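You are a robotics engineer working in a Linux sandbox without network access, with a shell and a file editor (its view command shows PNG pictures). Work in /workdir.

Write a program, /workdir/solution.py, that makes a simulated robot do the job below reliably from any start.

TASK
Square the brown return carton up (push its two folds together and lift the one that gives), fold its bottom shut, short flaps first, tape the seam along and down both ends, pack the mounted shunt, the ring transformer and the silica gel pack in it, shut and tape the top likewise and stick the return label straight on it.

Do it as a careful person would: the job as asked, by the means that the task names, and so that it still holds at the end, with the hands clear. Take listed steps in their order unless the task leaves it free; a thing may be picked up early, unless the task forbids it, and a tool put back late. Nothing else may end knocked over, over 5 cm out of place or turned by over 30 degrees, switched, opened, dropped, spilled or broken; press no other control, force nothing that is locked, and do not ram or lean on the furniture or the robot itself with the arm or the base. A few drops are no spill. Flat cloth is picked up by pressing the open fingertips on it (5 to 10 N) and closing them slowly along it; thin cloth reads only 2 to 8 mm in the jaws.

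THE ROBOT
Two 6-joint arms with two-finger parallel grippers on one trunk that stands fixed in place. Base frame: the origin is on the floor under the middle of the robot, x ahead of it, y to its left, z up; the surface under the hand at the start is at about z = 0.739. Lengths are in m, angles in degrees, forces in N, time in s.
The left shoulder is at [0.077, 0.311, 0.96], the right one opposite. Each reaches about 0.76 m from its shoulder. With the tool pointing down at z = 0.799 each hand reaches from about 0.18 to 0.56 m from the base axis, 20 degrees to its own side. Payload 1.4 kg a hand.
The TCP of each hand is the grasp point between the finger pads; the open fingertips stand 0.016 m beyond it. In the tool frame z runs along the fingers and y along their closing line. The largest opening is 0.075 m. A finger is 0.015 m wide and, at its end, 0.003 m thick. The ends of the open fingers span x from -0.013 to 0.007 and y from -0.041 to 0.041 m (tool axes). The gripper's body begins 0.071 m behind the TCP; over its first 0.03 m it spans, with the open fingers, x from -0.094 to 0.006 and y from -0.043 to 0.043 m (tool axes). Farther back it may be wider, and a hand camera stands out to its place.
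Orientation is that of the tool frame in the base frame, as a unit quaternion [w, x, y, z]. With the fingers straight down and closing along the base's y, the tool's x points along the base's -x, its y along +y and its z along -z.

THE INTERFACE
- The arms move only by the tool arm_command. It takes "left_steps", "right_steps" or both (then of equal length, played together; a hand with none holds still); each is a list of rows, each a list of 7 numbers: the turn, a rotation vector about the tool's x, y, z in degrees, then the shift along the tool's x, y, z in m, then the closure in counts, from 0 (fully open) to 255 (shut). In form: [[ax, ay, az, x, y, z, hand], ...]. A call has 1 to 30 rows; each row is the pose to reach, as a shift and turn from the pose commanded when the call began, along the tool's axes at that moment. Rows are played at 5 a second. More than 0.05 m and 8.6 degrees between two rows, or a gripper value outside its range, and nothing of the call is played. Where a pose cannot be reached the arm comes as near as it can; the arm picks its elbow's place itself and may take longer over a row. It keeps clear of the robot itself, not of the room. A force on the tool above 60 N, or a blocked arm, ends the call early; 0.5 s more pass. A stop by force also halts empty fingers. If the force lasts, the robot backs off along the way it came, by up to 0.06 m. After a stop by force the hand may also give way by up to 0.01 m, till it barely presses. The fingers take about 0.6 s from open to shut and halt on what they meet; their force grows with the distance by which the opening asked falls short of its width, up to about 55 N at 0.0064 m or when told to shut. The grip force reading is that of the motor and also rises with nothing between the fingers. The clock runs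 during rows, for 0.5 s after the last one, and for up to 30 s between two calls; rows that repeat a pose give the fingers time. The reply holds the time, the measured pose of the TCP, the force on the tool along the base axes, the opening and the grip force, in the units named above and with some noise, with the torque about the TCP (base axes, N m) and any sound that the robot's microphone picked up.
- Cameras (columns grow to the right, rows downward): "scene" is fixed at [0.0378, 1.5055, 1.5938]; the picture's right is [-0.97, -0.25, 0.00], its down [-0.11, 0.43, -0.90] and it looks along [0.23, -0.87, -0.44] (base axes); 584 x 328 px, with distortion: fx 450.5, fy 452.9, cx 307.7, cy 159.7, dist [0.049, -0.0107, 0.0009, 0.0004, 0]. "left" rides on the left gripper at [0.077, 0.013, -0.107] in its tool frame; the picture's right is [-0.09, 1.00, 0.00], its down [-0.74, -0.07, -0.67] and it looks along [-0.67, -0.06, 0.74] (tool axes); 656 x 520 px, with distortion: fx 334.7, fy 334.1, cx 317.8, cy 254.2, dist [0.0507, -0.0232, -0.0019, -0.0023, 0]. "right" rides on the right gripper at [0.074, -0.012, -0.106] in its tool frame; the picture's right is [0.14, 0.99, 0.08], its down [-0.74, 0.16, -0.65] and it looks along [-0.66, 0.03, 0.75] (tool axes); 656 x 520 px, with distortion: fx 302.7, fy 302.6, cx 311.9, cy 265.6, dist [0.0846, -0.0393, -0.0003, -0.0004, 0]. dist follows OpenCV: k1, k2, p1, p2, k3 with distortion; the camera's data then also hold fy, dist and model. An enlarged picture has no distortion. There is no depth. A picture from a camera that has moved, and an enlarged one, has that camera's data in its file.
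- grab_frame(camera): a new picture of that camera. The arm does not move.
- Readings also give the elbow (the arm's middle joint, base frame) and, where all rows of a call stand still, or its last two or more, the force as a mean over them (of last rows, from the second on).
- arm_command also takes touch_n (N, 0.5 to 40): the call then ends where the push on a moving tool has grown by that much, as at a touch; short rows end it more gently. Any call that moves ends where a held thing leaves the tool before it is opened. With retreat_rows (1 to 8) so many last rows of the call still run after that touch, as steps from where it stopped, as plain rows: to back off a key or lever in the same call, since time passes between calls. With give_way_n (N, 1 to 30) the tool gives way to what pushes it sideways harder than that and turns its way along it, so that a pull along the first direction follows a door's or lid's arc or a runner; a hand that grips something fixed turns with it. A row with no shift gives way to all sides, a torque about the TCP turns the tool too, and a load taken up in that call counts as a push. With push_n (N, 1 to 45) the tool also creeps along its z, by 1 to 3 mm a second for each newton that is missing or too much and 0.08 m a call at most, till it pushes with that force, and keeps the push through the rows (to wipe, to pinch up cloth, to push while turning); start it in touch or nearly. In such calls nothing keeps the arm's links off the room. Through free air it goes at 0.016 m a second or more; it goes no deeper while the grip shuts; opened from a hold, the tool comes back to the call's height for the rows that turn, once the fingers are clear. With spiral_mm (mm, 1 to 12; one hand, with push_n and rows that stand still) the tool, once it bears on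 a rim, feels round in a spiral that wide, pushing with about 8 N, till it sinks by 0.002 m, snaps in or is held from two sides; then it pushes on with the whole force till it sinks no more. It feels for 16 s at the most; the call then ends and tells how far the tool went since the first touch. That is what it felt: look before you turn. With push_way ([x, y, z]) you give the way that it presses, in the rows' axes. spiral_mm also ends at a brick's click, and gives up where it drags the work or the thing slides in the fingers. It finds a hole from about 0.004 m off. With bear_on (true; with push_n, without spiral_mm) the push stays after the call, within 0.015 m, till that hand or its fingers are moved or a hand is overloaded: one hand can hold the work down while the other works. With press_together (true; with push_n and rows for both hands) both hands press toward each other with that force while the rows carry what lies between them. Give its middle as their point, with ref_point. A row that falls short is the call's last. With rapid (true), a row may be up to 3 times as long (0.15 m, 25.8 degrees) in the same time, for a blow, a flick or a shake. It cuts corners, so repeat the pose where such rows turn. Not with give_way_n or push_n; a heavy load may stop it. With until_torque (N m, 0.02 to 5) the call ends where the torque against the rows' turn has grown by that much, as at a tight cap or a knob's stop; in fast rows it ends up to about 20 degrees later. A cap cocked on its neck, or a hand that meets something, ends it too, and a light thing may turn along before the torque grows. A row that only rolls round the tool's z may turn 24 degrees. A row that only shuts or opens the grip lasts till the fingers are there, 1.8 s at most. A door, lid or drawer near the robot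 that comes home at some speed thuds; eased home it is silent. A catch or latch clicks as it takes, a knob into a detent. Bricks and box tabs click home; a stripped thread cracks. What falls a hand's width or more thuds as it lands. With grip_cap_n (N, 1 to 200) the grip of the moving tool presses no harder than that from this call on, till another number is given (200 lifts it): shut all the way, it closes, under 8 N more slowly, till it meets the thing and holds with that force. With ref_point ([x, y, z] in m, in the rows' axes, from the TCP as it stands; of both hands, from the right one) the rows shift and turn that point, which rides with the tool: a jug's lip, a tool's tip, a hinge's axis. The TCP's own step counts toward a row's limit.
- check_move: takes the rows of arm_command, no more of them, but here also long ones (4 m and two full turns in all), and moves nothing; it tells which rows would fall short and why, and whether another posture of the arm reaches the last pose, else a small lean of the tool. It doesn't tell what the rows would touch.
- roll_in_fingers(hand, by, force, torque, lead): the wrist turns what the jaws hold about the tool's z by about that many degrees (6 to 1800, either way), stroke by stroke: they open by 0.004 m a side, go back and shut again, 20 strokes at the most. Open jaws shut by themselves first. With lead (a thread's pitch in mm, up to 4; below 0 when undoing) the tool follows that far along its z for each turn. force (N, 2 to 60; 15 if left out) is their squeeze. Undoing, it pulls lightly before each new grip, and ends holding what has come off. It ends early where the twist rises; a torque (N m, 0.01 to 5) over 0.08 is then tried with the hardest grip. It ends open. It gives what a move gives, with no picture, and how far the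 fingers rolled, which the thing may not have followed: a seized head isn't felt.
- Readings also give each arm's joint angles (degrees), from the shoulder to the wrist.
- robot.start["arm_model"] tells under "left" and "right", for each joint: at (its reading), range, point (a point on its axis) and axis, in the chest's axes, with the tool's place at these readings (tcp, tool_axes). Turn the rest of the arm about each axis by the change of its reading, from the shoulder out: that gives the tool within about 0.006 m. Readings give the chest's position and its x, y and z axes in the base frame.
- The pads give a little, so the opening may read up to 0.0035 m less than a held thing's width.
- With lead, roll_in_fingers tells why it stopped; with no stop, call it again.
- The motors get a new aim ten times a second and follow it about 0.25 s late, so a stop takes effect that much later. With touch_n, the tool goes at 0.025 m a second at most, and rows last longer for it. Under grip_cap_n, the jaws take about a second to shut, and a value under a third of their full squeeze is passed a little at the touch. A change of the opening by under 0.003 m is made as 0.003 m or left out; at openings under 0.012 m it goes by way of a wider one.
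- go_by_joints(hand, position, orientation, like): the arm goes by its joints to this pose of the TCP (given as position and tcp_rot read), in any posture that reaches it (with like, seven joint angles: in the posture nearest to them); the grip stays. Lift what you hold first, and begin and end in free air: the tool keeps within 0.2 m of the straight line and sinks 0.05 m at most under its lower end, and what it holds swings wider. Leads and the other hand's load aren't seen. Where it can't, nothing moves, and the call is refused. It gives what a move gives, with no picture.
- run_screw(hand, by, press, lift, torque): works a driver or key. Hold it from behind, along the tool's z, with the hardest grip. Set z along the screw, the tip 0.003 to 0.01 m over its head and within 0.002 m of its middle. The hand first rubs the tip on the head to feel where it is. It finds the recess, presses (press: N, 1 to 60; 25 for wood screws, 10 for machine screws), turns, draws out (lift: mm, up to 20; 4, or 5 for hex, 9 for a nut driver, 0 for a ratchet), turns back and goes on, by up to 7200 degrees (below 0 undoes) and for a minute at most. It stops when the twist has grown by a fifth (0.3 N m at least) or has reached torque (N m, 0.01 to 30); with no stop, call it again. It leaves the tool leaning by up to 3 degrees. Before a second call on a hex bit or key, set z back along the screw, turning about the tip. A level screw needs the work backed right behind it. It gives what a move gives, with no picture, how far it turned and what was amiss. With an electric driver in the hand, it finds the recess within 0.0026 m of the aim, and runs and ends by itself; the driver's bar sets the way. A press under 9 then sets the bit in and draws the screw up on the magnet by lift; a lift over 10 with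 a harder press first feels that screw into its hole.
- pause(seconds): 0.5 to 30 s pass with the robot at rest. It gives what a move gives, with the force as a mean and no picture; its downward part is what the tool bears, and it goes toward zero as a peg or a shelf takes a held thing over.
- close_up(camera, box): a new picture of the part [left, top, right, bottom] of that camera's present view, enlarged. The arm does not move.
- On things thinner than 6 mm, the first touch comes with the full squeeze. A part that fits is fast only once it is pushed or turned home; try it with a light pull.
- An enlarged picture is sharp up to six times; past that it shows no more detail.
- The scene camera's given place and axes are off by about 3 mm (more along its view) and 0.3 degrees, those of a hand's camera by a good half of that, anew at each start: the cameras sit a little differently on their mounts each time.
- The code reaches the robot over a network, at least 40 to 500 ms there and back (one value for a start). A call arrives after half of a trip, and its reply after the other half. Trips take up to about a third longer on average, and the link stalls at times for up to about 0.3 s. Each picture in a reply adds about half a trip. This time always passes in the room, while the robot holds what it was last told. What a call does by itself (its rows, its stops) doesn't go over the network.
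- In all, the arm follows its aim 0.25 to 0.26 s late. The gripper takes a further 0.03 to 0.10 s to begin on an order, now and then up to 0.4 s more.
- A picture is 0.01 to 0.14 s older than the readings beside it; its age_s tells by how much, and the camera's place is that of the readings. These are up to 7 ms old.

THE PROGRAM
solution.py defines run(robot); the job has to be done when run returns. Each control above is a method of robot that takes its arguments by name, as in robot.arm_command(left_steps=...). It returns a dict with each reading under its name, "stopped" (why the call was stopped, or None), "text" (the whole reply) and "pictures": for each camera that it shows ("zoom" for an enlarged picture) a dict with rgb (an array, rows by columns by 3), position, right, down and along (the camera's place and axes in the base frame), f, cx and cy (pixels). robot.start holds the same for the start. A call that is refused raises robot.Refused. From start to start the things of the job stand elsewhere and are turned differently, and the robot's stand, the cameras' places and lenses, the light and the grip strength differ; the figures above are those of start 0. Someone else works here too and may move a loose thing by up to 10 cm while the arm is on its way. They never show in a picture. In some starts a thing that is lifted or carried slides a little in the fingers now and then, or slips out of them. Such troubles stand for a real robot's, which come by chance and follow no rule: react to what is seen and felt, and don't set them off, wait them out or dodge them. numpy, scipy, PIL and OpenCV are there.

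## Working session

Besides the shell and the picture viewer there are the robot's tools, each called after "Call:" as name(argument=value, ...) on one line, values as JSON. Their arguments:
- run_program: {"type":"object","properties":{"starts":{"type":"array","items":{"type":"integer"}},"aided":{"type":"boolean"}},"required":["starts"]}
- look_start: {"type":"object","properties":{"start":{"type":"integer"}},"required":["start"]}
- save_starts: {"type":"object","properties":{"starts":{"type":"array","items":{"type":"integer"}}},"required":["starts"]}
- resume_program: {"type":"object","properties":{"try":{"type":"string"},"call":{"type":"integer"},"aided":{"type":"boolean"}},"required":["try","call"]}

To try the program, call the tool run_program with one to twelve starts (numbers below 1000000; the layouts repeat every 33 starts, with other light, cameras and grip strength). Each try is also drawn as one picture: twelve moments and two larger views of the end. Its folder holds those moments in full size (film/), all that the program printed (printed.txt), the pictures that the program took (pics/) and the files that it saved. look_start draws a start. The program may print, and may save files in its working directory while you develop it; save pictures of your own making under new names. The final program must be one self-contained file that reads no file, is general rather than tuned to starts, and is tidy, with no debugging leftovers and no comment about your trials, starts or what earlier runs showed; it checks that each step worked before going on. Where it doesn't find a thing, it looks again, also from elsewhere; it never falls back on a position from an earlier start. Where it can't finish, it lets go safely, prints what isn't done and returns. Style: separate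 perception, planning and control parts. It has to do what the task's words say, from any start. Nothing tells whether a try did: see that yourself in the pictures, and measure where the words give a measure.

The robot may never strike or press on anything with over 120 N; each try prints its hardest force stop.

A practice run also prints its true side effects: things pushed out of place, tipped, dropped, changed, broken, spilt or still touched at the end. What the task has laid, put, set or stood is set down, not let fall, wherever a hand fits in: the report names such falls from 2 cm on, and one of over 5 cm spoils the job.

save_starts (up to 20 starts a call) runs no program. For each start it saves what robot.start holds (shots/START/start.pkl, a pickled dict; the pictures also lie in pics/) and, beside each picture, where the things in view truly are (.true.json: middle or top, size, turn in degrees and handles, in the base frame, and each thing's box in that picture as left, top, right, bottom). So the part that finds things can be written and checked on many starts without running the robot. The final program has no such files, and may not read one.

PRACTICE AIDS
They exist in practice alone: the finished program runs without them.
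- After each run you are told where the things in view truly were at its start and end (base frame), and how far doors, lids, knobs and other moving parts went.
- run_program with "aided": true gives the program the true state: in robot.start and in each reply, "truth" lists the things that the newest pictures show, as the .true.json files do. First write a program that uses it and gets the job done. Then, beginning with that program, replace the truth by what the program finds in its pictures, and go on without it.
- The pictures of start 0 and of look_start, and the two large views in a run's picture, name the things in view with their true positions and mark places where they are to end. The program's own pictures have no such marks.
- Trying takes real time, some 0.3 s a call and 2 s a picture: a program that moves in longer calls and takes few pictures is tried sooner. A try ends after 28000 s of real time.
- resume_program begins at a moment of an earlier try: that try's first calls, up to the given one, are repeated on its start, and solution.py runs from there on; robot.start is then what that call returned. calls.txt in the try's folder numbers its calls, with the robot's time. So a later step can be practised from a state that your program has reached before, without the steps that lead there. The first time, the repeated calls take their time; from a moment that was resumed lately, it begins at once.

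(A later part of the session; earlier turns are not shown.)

```bash
cd /workdir && cat src/d_finding.py src/e_planning.py
```

```text
# ======================================================================== perception: finding things on the table


def block(x, y, z):
    return corners(*zip(x, y, z))


def disc(x, y, radius, z):
    angle, height = grid(range(0, 360, 20), z)
    return vectors(x + radius * cosd(angle), y + radius * sind(angle), height)


class Looks:
    """How a thing looks: convex parts (points, kind of surface, weight), the lowest first.

    Its origin lies `level` above the table, its markings `top` above that, and its size varies by `spread`."""

    def __init__(self, level, top, spread, *parts):
        self.level, self.top, self.spread, self.parts = level, top, spread, parts
        self.radius = max(norm(points[:, :2]).max() for points, _, _ in parts)


FLAT = 'flat carton'
LOOKS = {
    SHUNT: Looks(0, .02, .05, (block((-.0625, .0625), (-.018, .018), (0, .009)), 'black', 1),
                 (block((-.0545, -.023), (-.0127, .0127), (.016, .023)), 'brass', .5),
                 (block((.023, .0545), (-.0127, .0127), (.016, .023)), 'brass', .5)),
    RING: Looks(0, .025, .05, (disc(0, 0, .028, (0, .033)), 'red', 1),
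                (block((-.019, .019), (.024, .044), (0, .033)), 'red', 1), (disc(0, 0, .01, (.033,)), 'black', .5)),
    SILICA: Looks(0, .028, .05, (block((-.0425, .0425), (-.026, .026), (.02, .028)), 'white', .1),
                  (block((-.03, .03), (.004, .013), (.028, .028)), 'blue', 1),
                  (block((-.03, .03), (-.0135, -.0045), (.028, .028)), 'blue', 1)),
    GUN: Looks(.029, .022, 0, (block((-.1535, -.023), (-.0285, -.0065), (-.021, .021)), 'red', 1),
               (disc(.034, .008, .054, (-.024, .024)), 'warm', .1), (disc(.034, .008, .036, (.026,)), 'red', 1)),
    LABEL: Looks(.075, 0, 0, (block((-.06, .06), (-.026, .084), (-.01, 0)), 'dark', 1),
                 (block((-.038, .038), (-.057, .057), (0, 0)), 'white', 1),
                 (block((-.029, .029), (-.004, .046), (0, 0)), 'print', .3),
                 (block((-.028, .028), (-.041, -.019), (0, 0)), 'grey', .3)),
    FLAT: Looks(CARD / 2, .008, 0, (block((-.11, .26), (-.13, .13), (0, .01)), 'card', 1))}


def closing(image, size):
    return cv2.morphologyEx(image, cv2.MORPH_CLOSE, np.ones((size, size), np.uint8))


def surface_kinds(view, pixels, step):
    """How well each cell of a grid, `step` metres fine, shows each kind of surface."""
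    light, red, yellow = np.moveaxis(view.sample(view.colour, pixels) - np.float32([0, *view.grey]), 2, 0)
    stroke, around = (int(size / step + 0.5) * 2 + 1 for size in (0.003, 0.03))
    shade = light - cv2.dilate(cv2.blur(light, (3, 3)), np.ones((around, around), np.uint8))
    paper, warmth = closing(shade, stroke), red + yellow
    white = ramp(paper, -.65, -.35) * ramp(warmth, .3, .2)
    return {'light': light, 'dark': ramp(shade, -.45, -.75), 'black': ramp(shade, -.6, -.95), 'white': white,
            'print': np.minimum(4 * cv2.blur(white * ramp(paper - shade, .06, .2), (2 * stroke - 1,) * 2), 1),
            'grey': ramp(cv2.blur(shade, (stroke, stroke)), -.08, -.18) * ramp(paper, -.8, -.6), 'red': ramp(red - .5 * yellow, .17, .29),
            'brass': 1.3 * ramp(yellow - red, .05, .2), 'card': view.sample(view.card, pixels), 'warm': ramp(warmth, .25, .4),
            'blue': 2.2 * white * ramp(closing(warmth, 2 * stroke + 1) - warmth, .04, .11) * ramp(warmth, -.04, -.12)}


class Chart:
    """Pictures laid onto one level square. Columns run along x and rows along y."""

    def __init__(self, views, centre, radius, step):
        u = np.arange(-radius, radius, step)
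        self.step, self.points = step, centre + vectors(u[None], u[:, None], 0)
        self.eyes, self.seen, self.kinds = [], [], []
        for view in views:
            line = view.pose.p - self.points
            seen = view.sees(self.points) & (line[..., 2] > 0.35 * norm(line))
            if seen.mean() > 0.02:
                self.eyes.append(view.pose.p)
                self.seen.append(seen * np.float32(np.minimum(0.45 / norm(line), 1) ** 2))
                self.kinds.append(surface_kinds(view, view.project(self.points), step))

    def mean(self, kind, unseen=0.4):
        total = sum(seen * kinds[kind] for seen, kinds in zip(self.seen, self.kinds))
        return np.float32((total + 0.05 * unseen) / (sum(self.seen) + 0.05))

    def _paint(self, looks, pose, scale, eye, corner, size):
        """Which part of a thing covers each cell of a window, as seen from a place."""
        image = np.zeros(size, np.uint8)
        for number, (points, _, _) in enumerate(looks.parts, 1):
            rays = pose(points * scale) - eye
            cells = (eye + rays * (corner[2] - eye[2]) / np.minimum(rays[:, 2:], -0.01) - corner)[:, :2] / self.step
            cells -= 0.4 * np.sign(cells - cells.mean(0))
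            cv2.fillConvexPoly(image, cv2.convexHull(np.rint(16 * cells).astype(np.int32)), number, shift=4)
        return image

    def guesses(self, looks, allowed, count):
        """The places and turns at which a thing's top view matches best."""
        half = int(looks.radius / self.step) + 2
        means = {kind: self.mean(kind) - 0.5 for _, kind, _ in looks.parts}
        corner, yaws, scores = np.array([-half * self.step, -half * self.step, 0]), np.arange(0, 360, 10.0), []
        for yaw in yaws:
            image = self._paint(looks, Pose(0 * X, rot(Z, yaw)), 1, 100 * Z, corner, (2 * half + 1,) * 2)
            parts = [cv2.filter2D(means[kind], -1, np.float32(image == k) / (image == k).sum())
                     for k, (_, kind, _) in enumerate(looks.parts, 1)]
            scores.append(np.where(allowed, np.mean(parts, 0) + np.min(parts, 0), -9))
        best, found = np.max(scores, 0), []
        for _ in range(count):
            cell = np.unravel_index(best.argmax(), best.shape)
            if best[cell] > -0.6:
                found.append((self.points[cell] - looks.top * Z, yaws[np.argmax([s[cell] for s in scores])]))
            best[norm(self.points - self.points[cell]) < 0.6 * looks.radius] = -9
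        return found

    def refine(self, looks, place, yaw, scale=1.0):
        """Fit a thing's outlines near a guess."""
        reach = looks.radius * 1.15 + 0.04
        low, high = (np.maximum((place + s * reach - self.points[0, 0]) / self.step, 0).astype(int) for s in (-1, 1))
        window = np.s_[low[1]:high[1], low[0]:high[0]]
        corner, size = self.points[low[1], low[0]], self.seen[0][window].shape
        near = norm((self.points[window] - place)[..., :2]) < looks.radius
        k = np.argmax([(seen[window][near] > 0).mean() ** 3 * unit(eye - place)[2] / norm(eye - place)
                       for seen, eye in zip(self.seen, self.eyes)])
        seen, weights = self.seen[k][window] > 0, np.array([weight for _, _, weight in looks.parts])

        def unpack(x):
            return Pose(place + 0.01 * np.array([x[0], x[1], 0]), rot(Z, yaw + 8 * x[2])), scale + looks.spread * x[3]

        def tally(x):
            image = self._paint(looks, *unpack(x), self.eyes[k], corner, size)
            parts = [(image == j, self.kinds[k][kind][window]) for j, (_, kind, _) in enumerate(looks.parts, 1)]
            return np.array([(kind[part] @ seen[part], seen[part].sum(), part.sum()) for part, kind in parts]).T

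        def cost(x):
            matched, shown, _ = tally(x)
            return (2 * x[3] ** 2 + 0.2 * x[:3] @ x[:3]) * 1e-5 / self.step ** 2 - weights @ (matched - 0.5 * shown)

        x = np.zeros(4)
        for width in (1, 0.3):
            x = minimize(cost, x, method='Nelder-Mead', options={
                'initial_simplex': x + width * (np.eye(5, 4) - 0.2), 'xatol': 0.02, 'fatol': 1, 'maxfev': 150}).x
        matched, shown, whole = tally(x)
        shares = np.minimum((matched + 3) / (shown + 5), 1)
        return Sighting(*unpack(x), (shares.mean() + shares.min()) / 2, shown @ weights / (whole @ weights + 1))


class Sighting:
    """Where a thing was seen, its size against the usual one, how well it matched and how much of it showed."""

    def __init__(self, pose, scale, match, visible):
        self.pose, self.scale, self.match, self.visible = pose, scale, match, visible


def find_thing(name, views, table, near, within, taken=Boxes()):
    """The best sighting of a thing within some distance of a point and outside other things, or None."""
    looks = LOOKS[name]
    radius = within + looks.radius + 0.03
    chart = Chart(views, np.array([*near[:2], table + looks.level + looks.top]), radius, max(0.001, radius / 190))
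    if not chart.eyes:
        return None
    allowed = (norm((chart.points - near)[..., :2]) < within) & (taken.distance(chart.points) > 0.005)
    found = [chart.refine(looks, place, yaw + turn) for place, yaw in chart.guesses(looks, allowed, 3 if within > 0.2 else 1)
             for turn in (0, 180)]
    return max((s for s in found if s.match > 0.6 and s.visible > 0.4), key=lambda s: s.match, default=None)


def confirm_thing(thing, view):
    """A sighting of a thing close to where it is taken to be, or None."""
    looks = LOOKS[thing.name]
    chart = Chart([view], thing.pose.p + looks.top * Z, 1.15 * looks.radius + 0.04, 0.001)
    if not chart.eyes:
        return None
    sighting = chart.refine(looks, thing.pose.p, heading(thing.pose.R[:, 0]), thing.scale)
    return sighting if sighting.match > 0.6 and sighting.visible > 0.15 else None


def find_table(views, inside):
    """The table's frame (middle of its near edge, x away from it) and its half width, from a point on it."""
    chart = Chart(views, inside, 0.9, 0.005)
    slopes, weight = 0, 0.05
    for seen, kinds in zip(chart.seen, chart.kinds):
        seen = cv2.erode(seen, np.ones((7, 7)))
        change = np.dstack(np.gradient(cv2.GaussianBlur(kinds['light'], (0, 0), 1))[::-1])
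        slopes, weight = slopes + seen[..., None] * change / (norm(change)[..., None] + 0.05), weight + seen
    slopes, places = (slopes / weight[..., None]).reshape(-1, 2), (chart.points - inside)[..., :2].reshape(-1, 2)

    def edge(outward, least, span):
        across = places @ [-outward[1], outward[0]]
        near = (places @ outward > least) & (np.abs(across) < span)
        votes = np.bincount(np.rint(places[near] @ outward / 0.005).astype(int), -slopes[near] @ outward)
        votes = np.convolve(votes, [1, 2, 1], 'same')
        return votes.max(), 0.005 * votes.argmax()

    def edges(yaw):
        x, y = rot(Z, yaw)[:2, :2].T
        return np.array([edge(-x, 0.1, 0.5), edge(y, 0.3, 0.2), edge(-y, 0.3, 0.2)])

    yaw = max(np.arange(-30, 30.1, 0.75), key=lambda yaw: edges(yaw)[:, 0].sum())
    front, left, right = edges(yaw)[:, 1]
    return Pose(inside, rot(Z, yaw)) * Pose([-front, (left - right) / 2, 0]), (left + right) / 2


LEAFLET_TILT = rot(Y, -54.0)
LEAFLET = Boxes.between([-.005, -.22, -.15], [.33, .22, .005])


def find_leaflet(views, desk):
    """The tilted leaflet's pose: its brown drawings agree between the pictures only on its own plane."""
    sheet = vectors(np.arange(0.02, 0.2, 0.006)[:, None], np.arange(-0.5, 0.5, 0.006), 0)

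    def agreement(pose):
        points = pose(sheet)
        seen = np.array([view.sees(points) for view in views])
        card = np.array([view.sample(view.card, view.project(points)) for view in views])
        return (((seen * card).sum(0) / (seen.sum(0) + 1)) ** 3).sum(0)

    poses = [desk * Pose([depth, 0, 0], rot(Z, yaw) @ LEAFLET_TILT)
             for depth, yaw in zip(*grid(np.arange(0.38, 0.62, 0.015), range(-12, 13, 4)))]
    pose = max(poses, key=lambda p: agreement(p).sum())
    along = np.convolve(np.minimum(agreement(pose), 2), np.hanning(80) ** 0.3, 'same')
    return pose * Pose(sheet[0, along.argmax()] * Y)


# ======================================================================== perception: the carton's state


def find_flat_carton(view, table, near):
    """The flat carton's pose. The slots between its flaps are off centre and tell which way round it lies."""
    sighting = find_thing(FLAT, [view], table, near, 0.35)
    if sighting is None or sighting.visible < 0.7 or sighting.match < 0.8:
        return None
    slots = vectors(np.arange(0.03, 0.05, 0.001)[:, None], np.outer([-1, 1], np.arange(0.065, 0.125, 0.003)).ravel(), 0.009)
    light, found = np.ascontiguousarray(view.colour[..., 0]), []
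    for turn in (0.0, 180.0):
        pose = sighting.pose.turned(rot(Z, turn), Carton(sighting.pose).middle)
        fit = Fit([view], lambda x: [Carton(nudge(x, view.pose.p) * pose).panels], [.015] * 3 + [3] * 3)
        points = (nudge(fit.x, view.pose.p) * pose)(slots)
        darkness = view.sample(closing(light, 15) - light, view.project(points)) * view.sees(points)
        found.append((darkness.mean(1).max(), pose))
    (faint, _), (clear, pose) = sorted(found, key=lambda f: f[0])
    return pose if clear > 1.5 * faint + 0.03 else None


def search_carton(views, carton, within, turns):
    """The carton slid to where its outline covers the most card and tape."""
    steps = np.linspace(-within, within, 15)
    x, y, turn = grid(steps, steps, turns)
    motions = carton.slide(carton.middle + vectors(x, y, 0), turn)
    points = motions[:, None](carton.panels.corners().reshape(-1, 3))
    scores = np.zeros(len(x))
    for view in views:
        warm = ramp((view.colour[..., 1:] - view.grey).sum(2) / view.tint.sum(), .4, .7)
        gain = cv2.resize((warm - 0.5) * view.free, None, fx=0.25, fy=0.25, interpolation=cv2.INTER_AREA)
        for k, pixels in enumerate(view.project(points).astype(np.int32)):
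            inside = cv2.fillConvexPoly(np.zeros(gain.shape, np.uint8), cv2.convexHull(pixels), 1, shift=2)
            scores[k] += gain[inside > 0].sum()
    return carton.moved(motions[scores.argmax()])


def fit_carton(views, carton, shift=0.015, shear=5.0, bend=5.0):
    """The carton's state fitted to the edges in some pictures, and that fit."""
    upper = np.repeat([carton.upper_end == BOTTOM, carton.upper_end != BOTTOM], 4)

    def state(x):
        flaps = carton.flaps.copy()
        flaps[upper] += x[4:8]
        return Carton(carton.slide(carton.middle + [x[0], x[1], 0], x[2]) * carton.pose, carton.opening + x[3], flaps)

    def model(x):
        panels = state(x).panels
        return [panels.at(Pose(camera_error)) for camera_error in x[8:].reshape(-1, 3)]

    spread = [shift, shift, 400 * shift, shear] + [bend] * 4 + [0.0015] * 3 * len(views)
    fit = max((Fit(views, model, spread, seed=seed) for seed in range(2)), key=lambda f: f.share)
    return state(fit.x), fit


def taped_share(views, carton, points):
    """The share of these points on the carton that show tape, or None if too few of them are in view."""
    taped, seen = np.zeros(len(points), bool), np.zeros(len(points), bool)
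    for view in views:
        length, _, _, face = carton.panels.cast(view.pose.p, points - view.pose.p)
        clear = view.sees(points) & (length > 0.97) & ((face * unit(view.pose.p - points)).sum(1) > 0.3)
        hue = view.sample(view.colour, view.project(points))[:, 1:] - view.grey
        taped, seen = taped | clear & (hue.sum(1) > 1.3 * view.tint.sum()), seen | clear
    return taped.sum() / seen.sum() if seen.mean() > 0.6 else None


# ======================================================================== planning: clearance and ways

ROBOT_BODY = Boxes.between([-.1, -.5, .825], [.155, .5, .895]) + Boxes.between([-.2, -.07, 0], [.03, .07, 1.8])


class Space:
    """What one arm, with what it holds, has to keep clear of."""

    def __init__(self, model, tool_balls, obstacles, other_balls):
        self.model, self.tool_balls = model, tool_balls
        self.obstacles, self.other_balls = obstacles + ROBOT_BODY, other_balls

    def clearance(self, q):
        centres, radii = arm_balls(self.model, np.atleast_2d(q), self.tool_balls)
        gap = (self.obstacles.distance(centres) - radii).min(1)
        if self.other_balls is not None:
            others, other_radii = self.other_balls
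            square = (centres ** 2).sum(2)[..., None] + (others ** 2).sum(1) - 2 * centres @ others.T
            gap = np.minimum(gap, (np.sqrt(np.maximum(square, 0)) - radii[:, None] - other_radii).min((1, 2)) - 0.01)
        return gap

    def find_way(self, start, goal, margin=0.025):
        """Joint angles along a free way: straight if that is free, else by two growing trees."""
        ends = np.array([start, goal])
        end_gaps = np.minimum(self.clearance(ends) - 0.003, margin)

        def free(a, b):
            q = np.linspace(a, b, int(np.abs(b - a).max() / 2.5) + 2)
            from_ends = np.abs(q[:, None] - ends).max(2)
            return np.all(self.clearance(q) >= np.minimum((end_gaps + 0.0012 * np.maximum(from_ends - 2, 0)).min(1), margin))

        if free(start, goal):
            return [start, goal]
        rng = np.random.default_rng(0)
        low = np.maximum(ends.min(0) - [30, 50, 50, 50, 40, 40], JOINT_LOW + [3, 3, 15, 3, 12, 3])
        high = np.minimum(ends.max(0) + [30, 20, 30, 50, 40, 40], JOINT_HIGH - [3, 3, 20, 3, 12, 3])
        trees = [[[start]], [[goal]]]
        for k in range(1500):
            grown, other = trees[k % 2], trees[1 - k % 2]
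            target = rng.uniform(low, high)
            branch = min(grown, key=lambda b: norm(b[-1] - target))
            node = branch[-1] + (target - branch[-1]) * min(1, rng.uniform(10, 60) / norm(target - branch[-1]))
            if not free(branch[-1], node):
                continue
            grown.append(branch + [node])
            meeting = min(other, key=lambda b: norm(b[-1] - node))
            if free(node, meeting[-1]):
                way = grown[-1] + meeting[::-1]
                return shorten(way if k % 2 == 0 else way[::-1], free, rng)
        raise Failure('no free way for the %s arm' % self.model.hand)


def shorten(way, free, rng):
    for _ in range(30):
        if len(way) < 3:
            break
        i, j = sorted(rng.choice(len(way) - 1, 2, replace=False))
        a, b = (way[k] + rng.choice([rng.uniform(), end]) * (way[k + 1] - way[k]) for k, end in ((i, 0), (j, 1)))
        if free(a, b):
            way = way[:i + 1] + [a, b] + way[j + 1:]
            way = [q for k, q in enumerate(way) if k == 0 or norm(q - way[k - 1]) > 1e-6]
    return way


def ball_gaps(a, b):
    """Least distance between two sets of balls, for any leading indices."""
    square = (a[0] ** 2).sum(-1)[..., None] + (b[0] ** 2).sum(-1)[..., None, :] - 2 * a[0] @ np.swapaxes(b[0], -1, -2)
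    return (np.sqrt(np.maximum(square, 0)) - a[1][:, None] - b[1]).min((-1, -2))


def merit(value, enough):
    """Up to 1 for a margin that is large enough, and far below 0 for one that is used up."""
    return np.minimum(value / enough, 1) + 3 * np.minimum(value / enough - 0.2, 0)


class Options:
    """The best of many ways (n x m poses) that one hand could take.

    The whole arm keeps clear of `room`. All of it but the last `bare` metres of the fingers keeps clear of `work`,
    which is given once or for each of the m stages. `forces` are those that the tool is to exert at the stages.
    `index`, `score` and `ways` list the best ones; `scores` rates all, with minus infinity for those that won't do."""

    def __init__(self, arm, ways, room, work=Boxes(), cost=0.0, opening=0.0, forces=np.zeros(3), bare=0.035, keep=50):
        q = arm.model.joints(ways)
        asked = q + arm.twist(q, np.asarray(forces), arm.point) + arm.twist(q, arm.weight * Z, arm.middle)
        jump = np.abs(np.diff(q, axis=1, prepend=q[:, :1])).max(2)
        margin = np.min([joint_margin(q), joint_margin(asked), 75 - jump], (0, 2))
        score = merit(margin, 15) - cost
        best = np.argsort(-score)[:max(1, min(15 * keep, (margin > 0).sum()))]
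        tool = np.vstack([gripper_balls(opening), arm.load_balls])
        centres, radii = arm_balls(arm.model, q[best], tool)
        counted = np.ones(len(radii), bool)
        counted[:len(tool)] = tool[:, 2] < TIP[2] - bare
        counted[len(tool) - len(arm.load_balls):len(tool)] = bare == 0
        stages = [work] * q.shape[1] if isinstance(work, Boxes) else work
        work_gap = np.min([(w.distance(centres[:, k, counted]) - radii[counted]).min(1) for k, w in enumerate(stages)], 0)
        room_gap = ((room + ROBOT_BODY).distance(centres) - radii).min((1, 2))
        score = score[best] + 2 * merit(room_gap, 0.025) + 2 * merit(work_gap, 0.012)
        self.scores = np.full(len(q), -np.inf)
        self.scores[best] = np.where((margin[best] > 0) & (np.minimum(room_gap, work_gap) > -0.002), score, -np.inf)
        kept = np.argsort(-score)[:keep]
        self.index, self.score, self.ways = best[kept], score[kept], ways[best[kept]]
        self.margins = np.column_stack([margin[self.index], 1e3 * room_gap[kept], 1e3 * work_gap[kept]])
        self.true = centres[kept], radii
        self.told = arm_balls(arm.model.as_read(), asked[self.index], gripper_balls(opening))

    @classmethod
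    def staying(cls, arm, forces=np.zeros((1, 3))):
        return cls(arm, Pose.row([arm.goal] * len(forces))[None], Boxes(), opening=arm.opening, forces=arm.force + forces)

    def beside(self, other):
        """The best pair of ways for both hands: its score and its rank among the options of each hand."""
        gaps = np.array([np.minimum(ball_gaps((self.true[0][k], self.true[1]), other.true),
                                    ball_gaps((self.told[0][k], self.told[1]), other.told) - 0.01).min(1)
                         for k in range(len(self.index))])
        score = self.score[:, None] + other.score + 2 * merit(gaps, 0.02)
        i, j = np.unravel_index(score.argmax(), score.shape)
        self.gap = gaps[i, j]
        return score[i, j], i, j
```

```bash
cd /workdir && cat src/f_plans.py
```

```text
# ======================================================================== planning: the moves of the job

DOWN = frame(-Z, x=-X)
ACROSS, ASLANT = -90.0, -32.0


def tips(points, R, sink=0.003):
    """Tool poses whose fingertips reach a little beyond these points."""
    return Pose(points, R) * Pose(sink * Z - TIP)


def best_of(plans, what):
    """Of several (options, ...) the one with the best way."""
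    plan = max(plans, key=lambda p: p[0].score[0])
    if plan[0].margins[0, 0] < -3:
        raise Failure('no arm can ' + what)
    return plan


def best_pair(options):
    """For each hand the rank of the way that goes best with the other hand's."""
    _, right, left = options['right'].beside(options['left'])
    return {'left': left, 'right': right}


class Grips:
    """The tool poses with which a thing can be taken. Askew jaws turn it as they close, to the pose `held`."""

    def __init__(self, thing):
        build = thing.build
        self.askew, lean, side, turn = grid((0, -15, 15, -30, 30), range(-45, 31, 5), (0, 180), build.turns)
        spot = build.spot * thing.scale + np.outer(0.007 * np.abs(sind(lean)), Z)
        self.held, self.taken = (tips(spot, rot(Z, side + turn + a) @ rot(Y, -lean) @ frame(-Z, x=X), 0) for a in (0, self.askew))
        self.cost = np.abs(self.askew) / 20 + np.abs(lean) / 100 + np.abs(turn) / 100
        self.opening = min(thing.width() + 0.035, FULL_OPENING)


def reach_options(cell, thing, poses, opening, cost=0.0):
    """Ways straight down to tool poses at the table."""
    return Options(cell.bot[thing.hand], Pose.row([poses + 0.06 * Z, poses]), cell.room(thing.name, 'table'),
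                   cell.table_box(), cost, opening, bare=0.03)


def grip_scores(cell, thing, grips):
    """How good each grip is where the thing lies now."""
    balls = gripper_balls(grips.opening)
    bulk = thing.build.boxes[1:].distance(grips.taken[:, None](balls[:, :3])) - balls[:, 3]
    cost = grips.cost + 1000 * np.maximum(-0.003 - bulk.min(1), 0)
    return reach_options(cell, thing, thing.pose * grips.taken, grips.opening, cost).scores


def plan_parking(cell, thing, grips, now, wanted, zone):
    """A grip for now and a free place outside a zone from where one of the wanted grips can follow."""
    arm, balls = cell.bot[thing.hand], thing.balls()
    x, y, yaw = grid(np.arange(0.05, 0.46, 0.025), np.arange(-0.55, 0.56, 0.025), range(0, 360, 15))
    places = cell.desk * Pose(vectors(x, y, thing.pose.p[2] - cell.table), rot(Z, yaw))
    places = places[norm((places.p - arm_base(thing.hand))[:, :2]) < 0.62]
    centres = places[:, None](balls[:, :3])
    gap = ((cell.room(thing.name, 'table') + cell.off_table() + zone).distance(centres) - balls[:, 3]).min(1)
    places, gap = places[gap > 0.008], gap[gap > 0.008]
    if not len(gap):
        raise Failure('there is no free place for the ' + thing.name)

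    def best_grips(scores):
        some = np.argsort(-scores)[:min(30, np.isfinite(scores).sum())]
        margin = joint_margin(arm.model.joints(places[:, None] * grips.held[some] + 0.03 * Z))
        total = scores[some] + 2 * merit(margin, 25)
        return some[total.argmax(1)], total.max(1)

    (first, a), (second, b) = best_grips(now), best_grips(wanted)
    score = a + b + merit(gap, 0.04) - 2 * norm(places.p - thing.pose.p)
    few = np.argsort(-score)[:400]
    score = score[few] + sum(reach_options(cell, thing, places[few] * grips.held[k[few]], grips.opening).scores
                             for k in (first, second))
    if not np.isfinite(score.max()):
        raise Failure('the %s cannot be set down within reach' % thing.name)
    return first[few[score.argmax()]], places[few[score.argmax()]]


def plan_pull(cell, thing, force):
    """A fingertip pressed on a far thing draws it nearer."""
    arm, boxes = cell.bot[thing.hand], thing.boxes()
    out = heading(thing.pose.p - arm_base(thing.hand))
    way, lean, spin = grid(range(-60, 61, 20), range(30, 76, 5), range(0, 360, 30))
    pull = -0.09 * rot(Z, out + way)[..., 0]
    top = boxes.C[0] + boxes.H[0, 2] * Z - 0.012 * rot(Z, out)[:, 0]
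    tip = tips(top, rot(Z, out) @ rot(Y, -lean) @ DOWN @ rot(Z, spin))
    free = (cell.room(thing.name, 'table') + cell.off_table()).distance(boxes.C[0] + pull)
    options = Options(arm, Pose.row([tip + 0.03 * Z, tip, tip + pull, tip + pull + 0.04 * Z]), cell.room(thing.name),
                      cost=np.abs(way) / 100 - 2 * merit(free, 0.08), forces=np.outer([0, 1, 1, 0], -force * Z))
    return best_of([(options,)], 'reach the ' + thing.name)[0].ways[0]


def plan_flat_place(cell):
    """The flat carton where both hands can square it, with as little as possible in the way."""
    carton, plans = cell.carton, []
    for x, y, yaw in zip(*grid((0, 0.02), (0.03, 0.06, 0.09, 0.12), (-70, -80, -90, -100))):
        target = Carton(Pose([cell.lying_spot[0] + x, y, carton.pose.p[2]], rot(Z, yaw)))
        zone = flat_zone(carton, target)
        cost = norm(target.middle - carton.middle) / 0.1 + carton.pose.angle_to(target.pose) / 40
        cost += sum((5 if t.name == LABEL else 1) * in_zone(t, zone) for t in cell.things.values())
        rim = target.panels.corners()
        cost += 100 * max(0, 0.005 - cell.desk.local(rim)[..., 0].min()) + 100 * max(0, 0.02 - cell.fixed.distance(rim).min())
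        plans.append((cost, target))
    return min(plans, key=lambda p: p[0])[1]


def flat_zone(carton, target):
    """What the flat carton sweeps on its way, and the room for the hand that lifts its fold."""
    turn = wrap(heading(target.pose.R[:, 0]) - heading(carton.pose.R[:, 0]))
    sheet = Boxes.between([-.11, -.13, -.01], [.26, .13, .1]).at(carton.pose)
    return sum((sheet.at(carton.slide(carton.middle + s * (target.middle - carton.middle), s * turn))
                for s in np.linspace(0, 1, 9)), Boxes.between([.26, -.1, -.01], [.34, .05, .1]).at(target.pose))


def in_zone(thing, zone):
    boxes = thing.boxes()
    rims = np.linspace(boxes.corners(), np.roll(boxes.corners(), 3, 1), 7)
    return zone.distance(rims).min() < 0.003


def plan_drag(cell, place, turn, force):
    """Ways for two fingertips that press on the flat carton's flaps and slide it."""
    carton, options = cell.carton, {}
    motions = [carton.slide(carton.middle + s * (place - carton.middle), s * turn) for s in np.linspace(0, 1, 5)]
    for hand in HANDS:
        x, y, lean, way, spin = grid((0.09, 0.13), (-0.09, 0.09), (0, 15, 30), range(0, 360, 60), range(0, 360, 45))
        tip = carton.pose * tips(vectors(0.075 - SIDE[hand] * x, y, 0.01), rot(Z, way) @ rot(Y, lean) @ rot(Z, spin) @ DOWN)
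        ways = Pose.row([tip + 0.04 * Z] + [m * tip for m in motions] + [motions[-1] * tip + 0.04 * Z])
        cell.bot[hand].carry(point=TIP)
        options[hand] = Options(cell.bot[hand], ways, cell.room('carton', 'table'), cost=lean / 60 - 3 * x,
                                forces=np.outer([0, 1, 1, 1, 1, 1, 0], -force * Z))
    return {hand: options[hand].ways[rank] for hand, rank in best_pair(options).items()}


def plan_squaring(cell):
    """The left fingertip before the ledge of the lower flap, and the right one before the fold that gives."""
    pose = cell.carton.pose
    stop = pose * tips([.02, -.142, .0085], frame(cosd(60) * Y - sind(60) * Z, x=-X), 0)
    axes = frame(-cosd(32) * X - sind(32) * Z, x=-Y)
    return stop, pose * tips([.27, -.04, .003], axes, 0) * Pose(np.sign(axes[2, 1]) * FULL_OPENING / 2 * Y)


def fold_arc(carton, lifter, angles):
    return [lifter + carton.pose.R @ [WIDTH * (cosd(a) - 1) - 0.013, 0, WIDTH * (sind(a) - sind(2))] for a in angles]


def plan_stand_up(cell, end, yaws):
    """A pinch on the uppermost flap of the lying carton that rolls this end to the top."""
    carton, panels, plans = cell.carton, cell.carton.panels, []
    flap = 4 + 4 * end + panels.C[4 + 4 * end:8 + 4 * end, 2].argmax()
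    inward = carton.pose.R[:, 1] * (1 - 2 * end)
    start = Pose(carton.middle, frame(Z, x=inward))
    local, shares = panels.at(start.inverse()), np.linspace(0, 1, 8)
    spin, dip, slant, along = grid((0, 180), (0, 10, 20), range(-60, 61, 15), (-.03, 0, .03))
    pinches = [Pose(local.C[flap] + vectors(-.018, along, 0),
                    rot(Z, slant) @ rot(Y, dip * max(0, 1 - 3 * s)) @ frame(X, y=Z) @ rot(Z, spin)) for s in shares]
    for hand, yaw in itertools.product(HANDS, yaws):
        turn = wrap(yaw - heading(inward) - 90 * (flap % 2 == 0), 180)
        way = [carton.slide(start.p + s * (cell.spot - start.p), turn * s * s) * start * Pose(R=rot(Y, 90 * s)) for s in shares]
        way = [w + (cell.table + 0.015 * (0 < s < 1) - local.at(w).corners()[..., 2].min()) * Z for w, s in zip(way, shares)]
        tool = [w * pinch for w, pinch in zip(way, pinches)]
        cost = dip / 60 + np.abs(slant) / 240 + 8 * np.abs(along) + abs(yaw - yaws[0]) / 100
        options = Options(cell.bot[hand], Pose.row([tool[0] - 0.045 * inward] + tool + [tool[-1] + 0.045 * Z]),
                          cell.room('carton'), cost=cost, opening=0.04)
        plans.append((options, hand, way[-1] * start.inverse()))
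    options, hand, motion = best_of(plans, 'stand the carton up')
    return hand, options.ways[0], motion


def flap_pinches(carton, side, alongs):
    """Tool poses that pinch a standing flap from above, their lean and place along it, and the other panels."""
    flap = 4 + 4 * carton.upper_end + side
    up = carton.panels.R[flap, :, 1] * (2 * carton.upper_end - 1)
    right = np.cross(Z, carton.outward(side))
    spin, lean, along = grid((0, 180), range(-60, 61, 10), alongs)
    across = np.cross(up, right)
    poses = Pose(carton.panels.C[flap] + 0.018 * up + np.outer(along, right), rot(across, lean) @ frame(-up, y=across) @ rot(Z, spin))
    return poses, lean, along, carton.panels[np.arange(12) != flap]


def plan_turn(cell, place, yaw, lift):
    """A pinch on a standing long flap that takes the carton to a place and heading."""
    carton, plans = cell.carton, []
    turn = wrap(yaw - heading(carton.pose.R[:, 0]), 180)
    motions = [carton.slide(carton.middle + s * (place - carton.middle), s * turn) for s in np.linspace(0, 1, 5)]
    for hand, side in itertools.product(HANDS, (0, 2)):
        pinch, lean, along, others = flap_pinches(carton, side, (-.06, -.03, 0, .03, .06))
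        ways = Pose.row([pinch + 0.045 * Z, pinch] + [m * pinch + lift * Z for m in motions] + [motions[-1] * pinch])
        plans.append((Options(cell.bot[hand], ways, cell.room('carton'), [others] * 2 + [others.at(m) for m in motions + motions[-1:]],
                              np.abs(lean) / 200 + 3 * np.abs(along), 0.04, bare=0), hand))
    options, hand = best_of(plans, 'turn the carton')
    return hand, options.ways[0], motions[-1]


class Push:
    """Fingertips that fold one of the upper flaps inward, as far as `last` degrees."""

    def __init__(self, carton, side, last, opening, aside=np.zeros(3)):
        self.hinge, self.out = carton.panels.C[side] + HALF_HEIGHT[side % 2] * Z, carton.outward(side)
        self.first, self.last, self.opening, self.aside = carton.upper_flaps()[side], last, opening, aside
        self.inset = 0.012 * (side % 2 == 0)
        if opening:
            spin, *self.leans, tilt = grid((0, 180), range(-10, 61, 5), range(-25, 50, 5), [0])
        else:
            spin, *self.leans, tilt = grid(range(0, 360, 30), range(0, 51, 10), range(0, 41, 10), range(-45, 46, 15))
        self.axes = rot(self.out, tilt) @ frame(-Z, x=self.out) @ rot(Z, spin)
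        self.carton, self.side = carton, side

    def normal(self, angle):
        return sind(angle) * Z + cosd(angle) * self.out

    def step(self, angle, force=0.0, force_angle=0.0, gap=0.006):
        point = self.hinge + (0.06 - self.inset * angle / 90) * self.normal(angle + 90) + gap * self.normal(angle)
        lean = self.leans[0] + (self.leans[1] - self.leans[0]) * angle / self.last
        pose = tips(point + self.aside * (0.2 + 0.8 * ramp(angle, 110, 50)), rot(np.cross(Z, self.out), lean) @ self.axes)
        return Step(pose, force=-force * self.normal(force_angle))

    def stages(self):
        angles = np.linspace(self.first, self.last, 6)
        return [self.first, *angles], [self.step(self.first, gap=0.03)] + [self.step(a, 5.0, a) for a in angles]

    def options(self, cell, hand):
        angles, steps = self.stages()
        sides = [self.side] if self.side % 2 else [0, 2]
        cell.bot[hand].carry(point=TIP)
        return Options(cell.bot[hand], Pose.row([s.pose for s in steps]), cell.room('carton'),
                       [self.carton.folded(sides, a).panels for a in angles], np.abs(np.subtract(*self.leans)) / 200,
                       self.opening, np.array([s.force for s in steps]))

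    def choose(self, index):
        self.axes, self.leans = self.axes[index], [lean[index] for lean in self.leans]

    def read(self, arm, drift):
        """The flap's angle, and how far from its hinge the fingertips are."""
        line = arm.pose(TIP - 0.003 * Z) - self.hinge - drift
        inward, up = -line @ self.out, line[2]
        radius = max(np.hypot(inward, up), 0.01)
        return wrap(np.degrees(np.arctan2(inward, up) + np.arcsin(0.006 / radius)) - 90) + 90, radius


def plan_short_flap(cell, side):
    """The hand that folds a short flap, its push, and the other hand's pinch on the near long flap."""
    carton = cell.carton
    hand, near = 'left' if carton.outward(side)[1] > 0 else 'right', carton.side(-X, (0, 2))
    push = Push(carton, side, 152, FULL_OPENING, 0.02 * carton.outward(near))
    pinch, lean, along, others = flap_pinches(carton, near, SIDE[hand] * np.array([.05, .07, .085]))
    options = {hand: push.options(cell, hand), OTHER[hand]: Options(
        cell.bot[OTHER[hand]], Pose.row([pinch + 0.045 * Z] + [pinch] * 6), cell.room('carton'), others,
        np.abs(SIDE[hand] * lean - 45) / 60 - 10 * np.abs(along), 0.04, [-s.force * [1, 1, 0] for s in push.stages()[1]], bare=0)}
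    ranks = best_pair(options)
    push.choose(options[hand].index[ranks[hand]])
    return hand, push, options[OTHER[hand]].ways[ranks[OTHER[hand]]]


def plan_long_flaps(cell):
    left = cell.carton.side(cell.carton.lid(ASLANT).R[:, 1], (0, 2))
    pushes = {'left': Push(cell.carton, left, 93, 0), 'right': Push(cell.carton, 2 - left, 93, FULL_OPENING)}
    options = {hand: push.options(cell, hand) for hand, push in pushes.items()}
    for hand, rank in best_pair(options).items():
        pushes[hand].choose(options[hand].index[rank])
    return pushes


def seam_of(carton):
    """The middle of the shut seam, with x the way the tape is laid."""
    return carton.lid(ASLANT + 180) + CARD / 2 * Z


def plan_hold(cell, opening, force):
    """The left fingers come down astride the seam and hold both long flaps."""
    seam = seam_of(cell.carton)
    lean, spin = grid((26, 32, 38), (0, 180))
    ways = Pose.row([seam * tips([0.04, 0, z], rot(Y, lean) @ DOWN @ rot(Z, spin)) for z in (0.078, 0.033, 0.002)])
    options = Options(cell.bot['left'], ways, cell.room('carton'), cost=np.abs(lean - 32) / 30, opening=opening,
                      forces=np.outer([0, .5, 1], -force * Z))
    return best_of([(options,)], 'hold the flaps down')[0].ways[0]


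def gun_at(x, z, tilt):
    """The gun in the seam's frame with its roller at a point; at tilt 0 its nose points down."""
    return Pose([x, 0, z], rot(Y, float(tilt)) @ np.column_stack([-Z, -X, Y])) * Pose(-ROLLER)


FAR_TILT = 53
SECOND_HALF = [(-.06, .012, 0), (0, .012, 10), (.05, .012, 20), (.1, .012, 35), (.126, .012, FAR_TILT), (.126, -.055, FAR_TILT)]
SECOND_HALF_FORCES = np.array([[0, 0, -5]] * 4 + [[0, 0, 0], [-5, 0, 0]])


def taping_scores(grips):
    """The gun is held with the hand's camera toward its nose and the fingers leaning a little that way."""
    lean = np.degrees(np.arcsin(grips.held.R[:, 0, 2]))
    fit = (grips.askew == 0) & (grips.held.R[:, 0, 0] > 0) & (np.abs(lean - 12.5) < 4)
    return np.where(fit, 5 - np.abs(lean - 15) / 20, -np.inf)


def plan_steady(cell, seam, grip, force):
    """Where the left fingertip holds the carton, beside the tape and clear of the gun."""
    gun = seam * Pose.row([gun_at(*stage) for stage in SECOND_HALF]) * grip
    x, way, dip, spin = grid((-.04, 0, .04), range(90, 151, 10), (35, 45, 55, 65), range(0, 360, 30))
    tip = seam * tips(vectors(x, -.06, .003), rot(Z, way) @ rot(Y, 90 + dip) @ rot(Z, spin))
    options = {'right': Options(cell.bot['right'], gun[None], cell.room('carton'), opening=0.022, forces=SECOND_HALF_FORCES @ seam.R.T),
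               'left': Options(cell.bot['left'], Pose.row([tip + 0.04 * Z] + [tip] * 5), cell.room('carton'), cell.carton.panels,
                               forces=np.outer([0, 1, 1, 1, 1, 1], -force * Z), bare=0.02, keep=200)}
    return tip[options['left'].index[best_pair(options)['left']]]


def plan_tip_over(cell, force):
    """Two finger pads take the long walls near a top corner and tip the carton over its far short edge.

    Gives each hand's way and pad, the direction from the right pad to the left one, and the carton's motion."""
    carton = cell.carton
    start = Pose(carton.middle, carton.lid(ASLANT).R)
    local, left = carton.panels.at(start.inverse()), start.R[:, 1]
    shares = np.array([0, 0, .17, .33, .5, .67, .83, 1, 1])
    gaps = np.array([.025, 0, 0, 0, 0, 0, 0, 0, .025])
    edge = np.array([LENGTH / 2 + CARD, 0, cell.table - start.p[2]])
    way = [start * (Pose().turned(rot(Y, 90 * s), edge) - 0.2 * min(1.7 * s, 1) * X) for s in shares]
    tilt, roll, lag, finger = grid((40, 50, 60, 70), range(-100, 21, 10), (0, 15, 30, 45), (1, -1))
    pads, options = TIP + np.outer(finger, Y) * FULL_OPENING / 2, {}
    for hand, s in SIDE.items():
        ways = Pose.row([w * Pose([-.09, s * (.091 + gap), .034], rot(Y, roll + lag * ramp(share, .17, .67) - 90 * share)
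                                  @ rot(X, -s * tilt) @ frame(-Z, y=s * Y) @ rot(Z, 90 - 90 * finger)) * Pose(-pads)
                         for w, gap, share in zip(way, gaps, shares)])
        cell.bot[hand].carry(point=TIP)
        options[hand] = Options(cell.bot[hand], ways, cell.room('carton'), [local.at(w) for w in way], -lag / 150,
                                FULL_OPENING, np.outer(gaps == 0, -s * force * left), bare=0)
    plans = {hand: (options[hand].ways[rank] - 0.012 * SIDE[hand] * left, pads[options[hand].index[rank]])
             for hand, rank in best_pair(options).items()}
    return plans, left, way[-1] * start.inverse()


def packing_options(cell, thing, grips, packed):
    """Ways down into the carton, the grip that each needs and where it leaves the thing."""
    arm, floor = cell.bot[thing.hand], cell.carton.lid(ACROSS) - (HALF_HEIGHT[0] + HALF_HEIGHT[1] - CARD / 2) * Z
    grip, x, y, yaw, side, pitch = grid(np.flatnonzero((grips.askew == 0) & (grips.held.R[:, 2, 2] < -0.89)),
                                        np.linspace(-.05, .05, 11), (-.027, -.02, .02, .027), (-8, 0, 8), (0, 180), (0, 8))
    held, balls = grips.held[grip.astype(int)], thing.balls()
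    level = rot(Z, -np.degrees(np.arctan2(held.R[:, 1, 0], held.R[:, 0, 0])))
    rise = thing.boxes().H[0].max() * sind(pitch)
    places = floor * Pose(vectors(x, y, rise), rot(Z, side + yaw) @ rot(Y, -pitch) @ level)
    tool = places * held
    beside = (packed.distance(places[:, None](balls[:, :3])) - balls[:, 3]).min(1)
    outward = np.abs(y) / 0.027 + (thing.name != SHUNT) * np.abs(x) / 0.03
    cost = pitch / 20 + np.abs(yaw) / 40 - outward - np.minimum(beside / 0.01, 1)
    options = Options(arm, Pose.row([tool + 0.205 * Z, tool + 0.06 * Z, tool]), cell.room('carton', 'table', thing.name),
                      cell.carton.panels[[0, 1, 2, 3, 8, 9, 10, 11]], cost, thing.width() + 0.012, keep=len(grip))
    return options, grip.astype(int), places


class LabelPlan:
    """A pinch on the label's overhang with which it can be peeled off and laid along one of the top flaps."""

    def __init__(self, cell, label):
        arm = cell.bot[label.hand]
        first, self.dip, self.slant, self.spin, side, turn = grid((0, 10, 20, 30, 40, 50), (35, 45, 55), range(-45, 46, 15),
                                                                  (0, 180), (1, -1), (90, -90))
        self.place = seam_of(cell.carton) * Pose(vectors(0, 0.031 * side, 0), rot(Z, turn))
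        self.pinch = self.tool(first, 0, 0.016 * sind(first))
        at = label.pose * self.pinch
        peel = Options(arm, Pose.row([at * Pose(-0.04 * Z), at, at + 0.1 * Z]), cell.room(LABEL), label.boxes(),
                       np.abs(first - 20) / 80 + np.abs(self.slant) / 100, 0.03, keep=len(first))
        lay = Options(arm, Pose.row(self.laying() + [self.parting(*stage) for stage in self.PARTING]), cell.room('carton'),
                      cell.carton.panels, self.dip / 80, 0.012, keep=len(first))
        scores = peel.scores + lay.scores
        if not np.isfinite(scores.max()):
            raise Failure('the label cannot be taken to the carton')
        for name in ('dip', 'slant', 'spin', 'place', 'pinch'):
            setattr(self, name, getattr(self, name)[scores.argmax()])

    def tool(self, dip, y, z):
        return tips(vectors(0, y - 0.043, z), rot(X, -dip) @ rot(Z, self.slant) @ frame(Y, y=Z) @ rot(Z, self.spin), 0)

    def laying(self):
        """The free end comes down first."""
        y, z = 0.1 - 0.1 * cosd(self.dip + 10), 0.1 * sind(self.dip + 10)
        return [self.place * self.tool(self.dip, *at) for at in ((y, z + 0.025), (y, z), (0.009, 0.04), (0.002, 0.018))]

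    PARTING = ((85, 0.012, 0.018, 0), (95, 0.045, 0.012, 0.035), (105, 0.045, 0, 0.035), (105, 0.045, 0, FULL_OPENING))

    def parting(self, dip, y, z, opening):
        """The finger on the printed side is at this point, while the one on the glue draws off."""
        return self.place * self.tool(float(dip), y, z) * Pose(np.multiply.outer(-cosd(self.spin) * opening / 2, Y))


def plan_dabs(cell, place, force):
    """Fingertip presses along the label."""
    plans = []
    for hand in HANDS:
        lean, way, spin = grid((0, 15, 30), range(0, 360, 60), range(0, 360, 45))
        axes = rot(Z, way) @ rot(Y, lean) @ rot(Z, spin) @ DOWN
        ways = Pose.row([place * tips([0, y, 0.003], axes) for y in np.linspace(0.048, -0.048, 7)])
        plans.append((Options(cell.bot[hand], ways, cell.room('carton'), cost=lean / 30, forces=-force * Z), hand))
    options, hand = best_of(plans, 'press the label on')
    return hand, options.ways[0]
```

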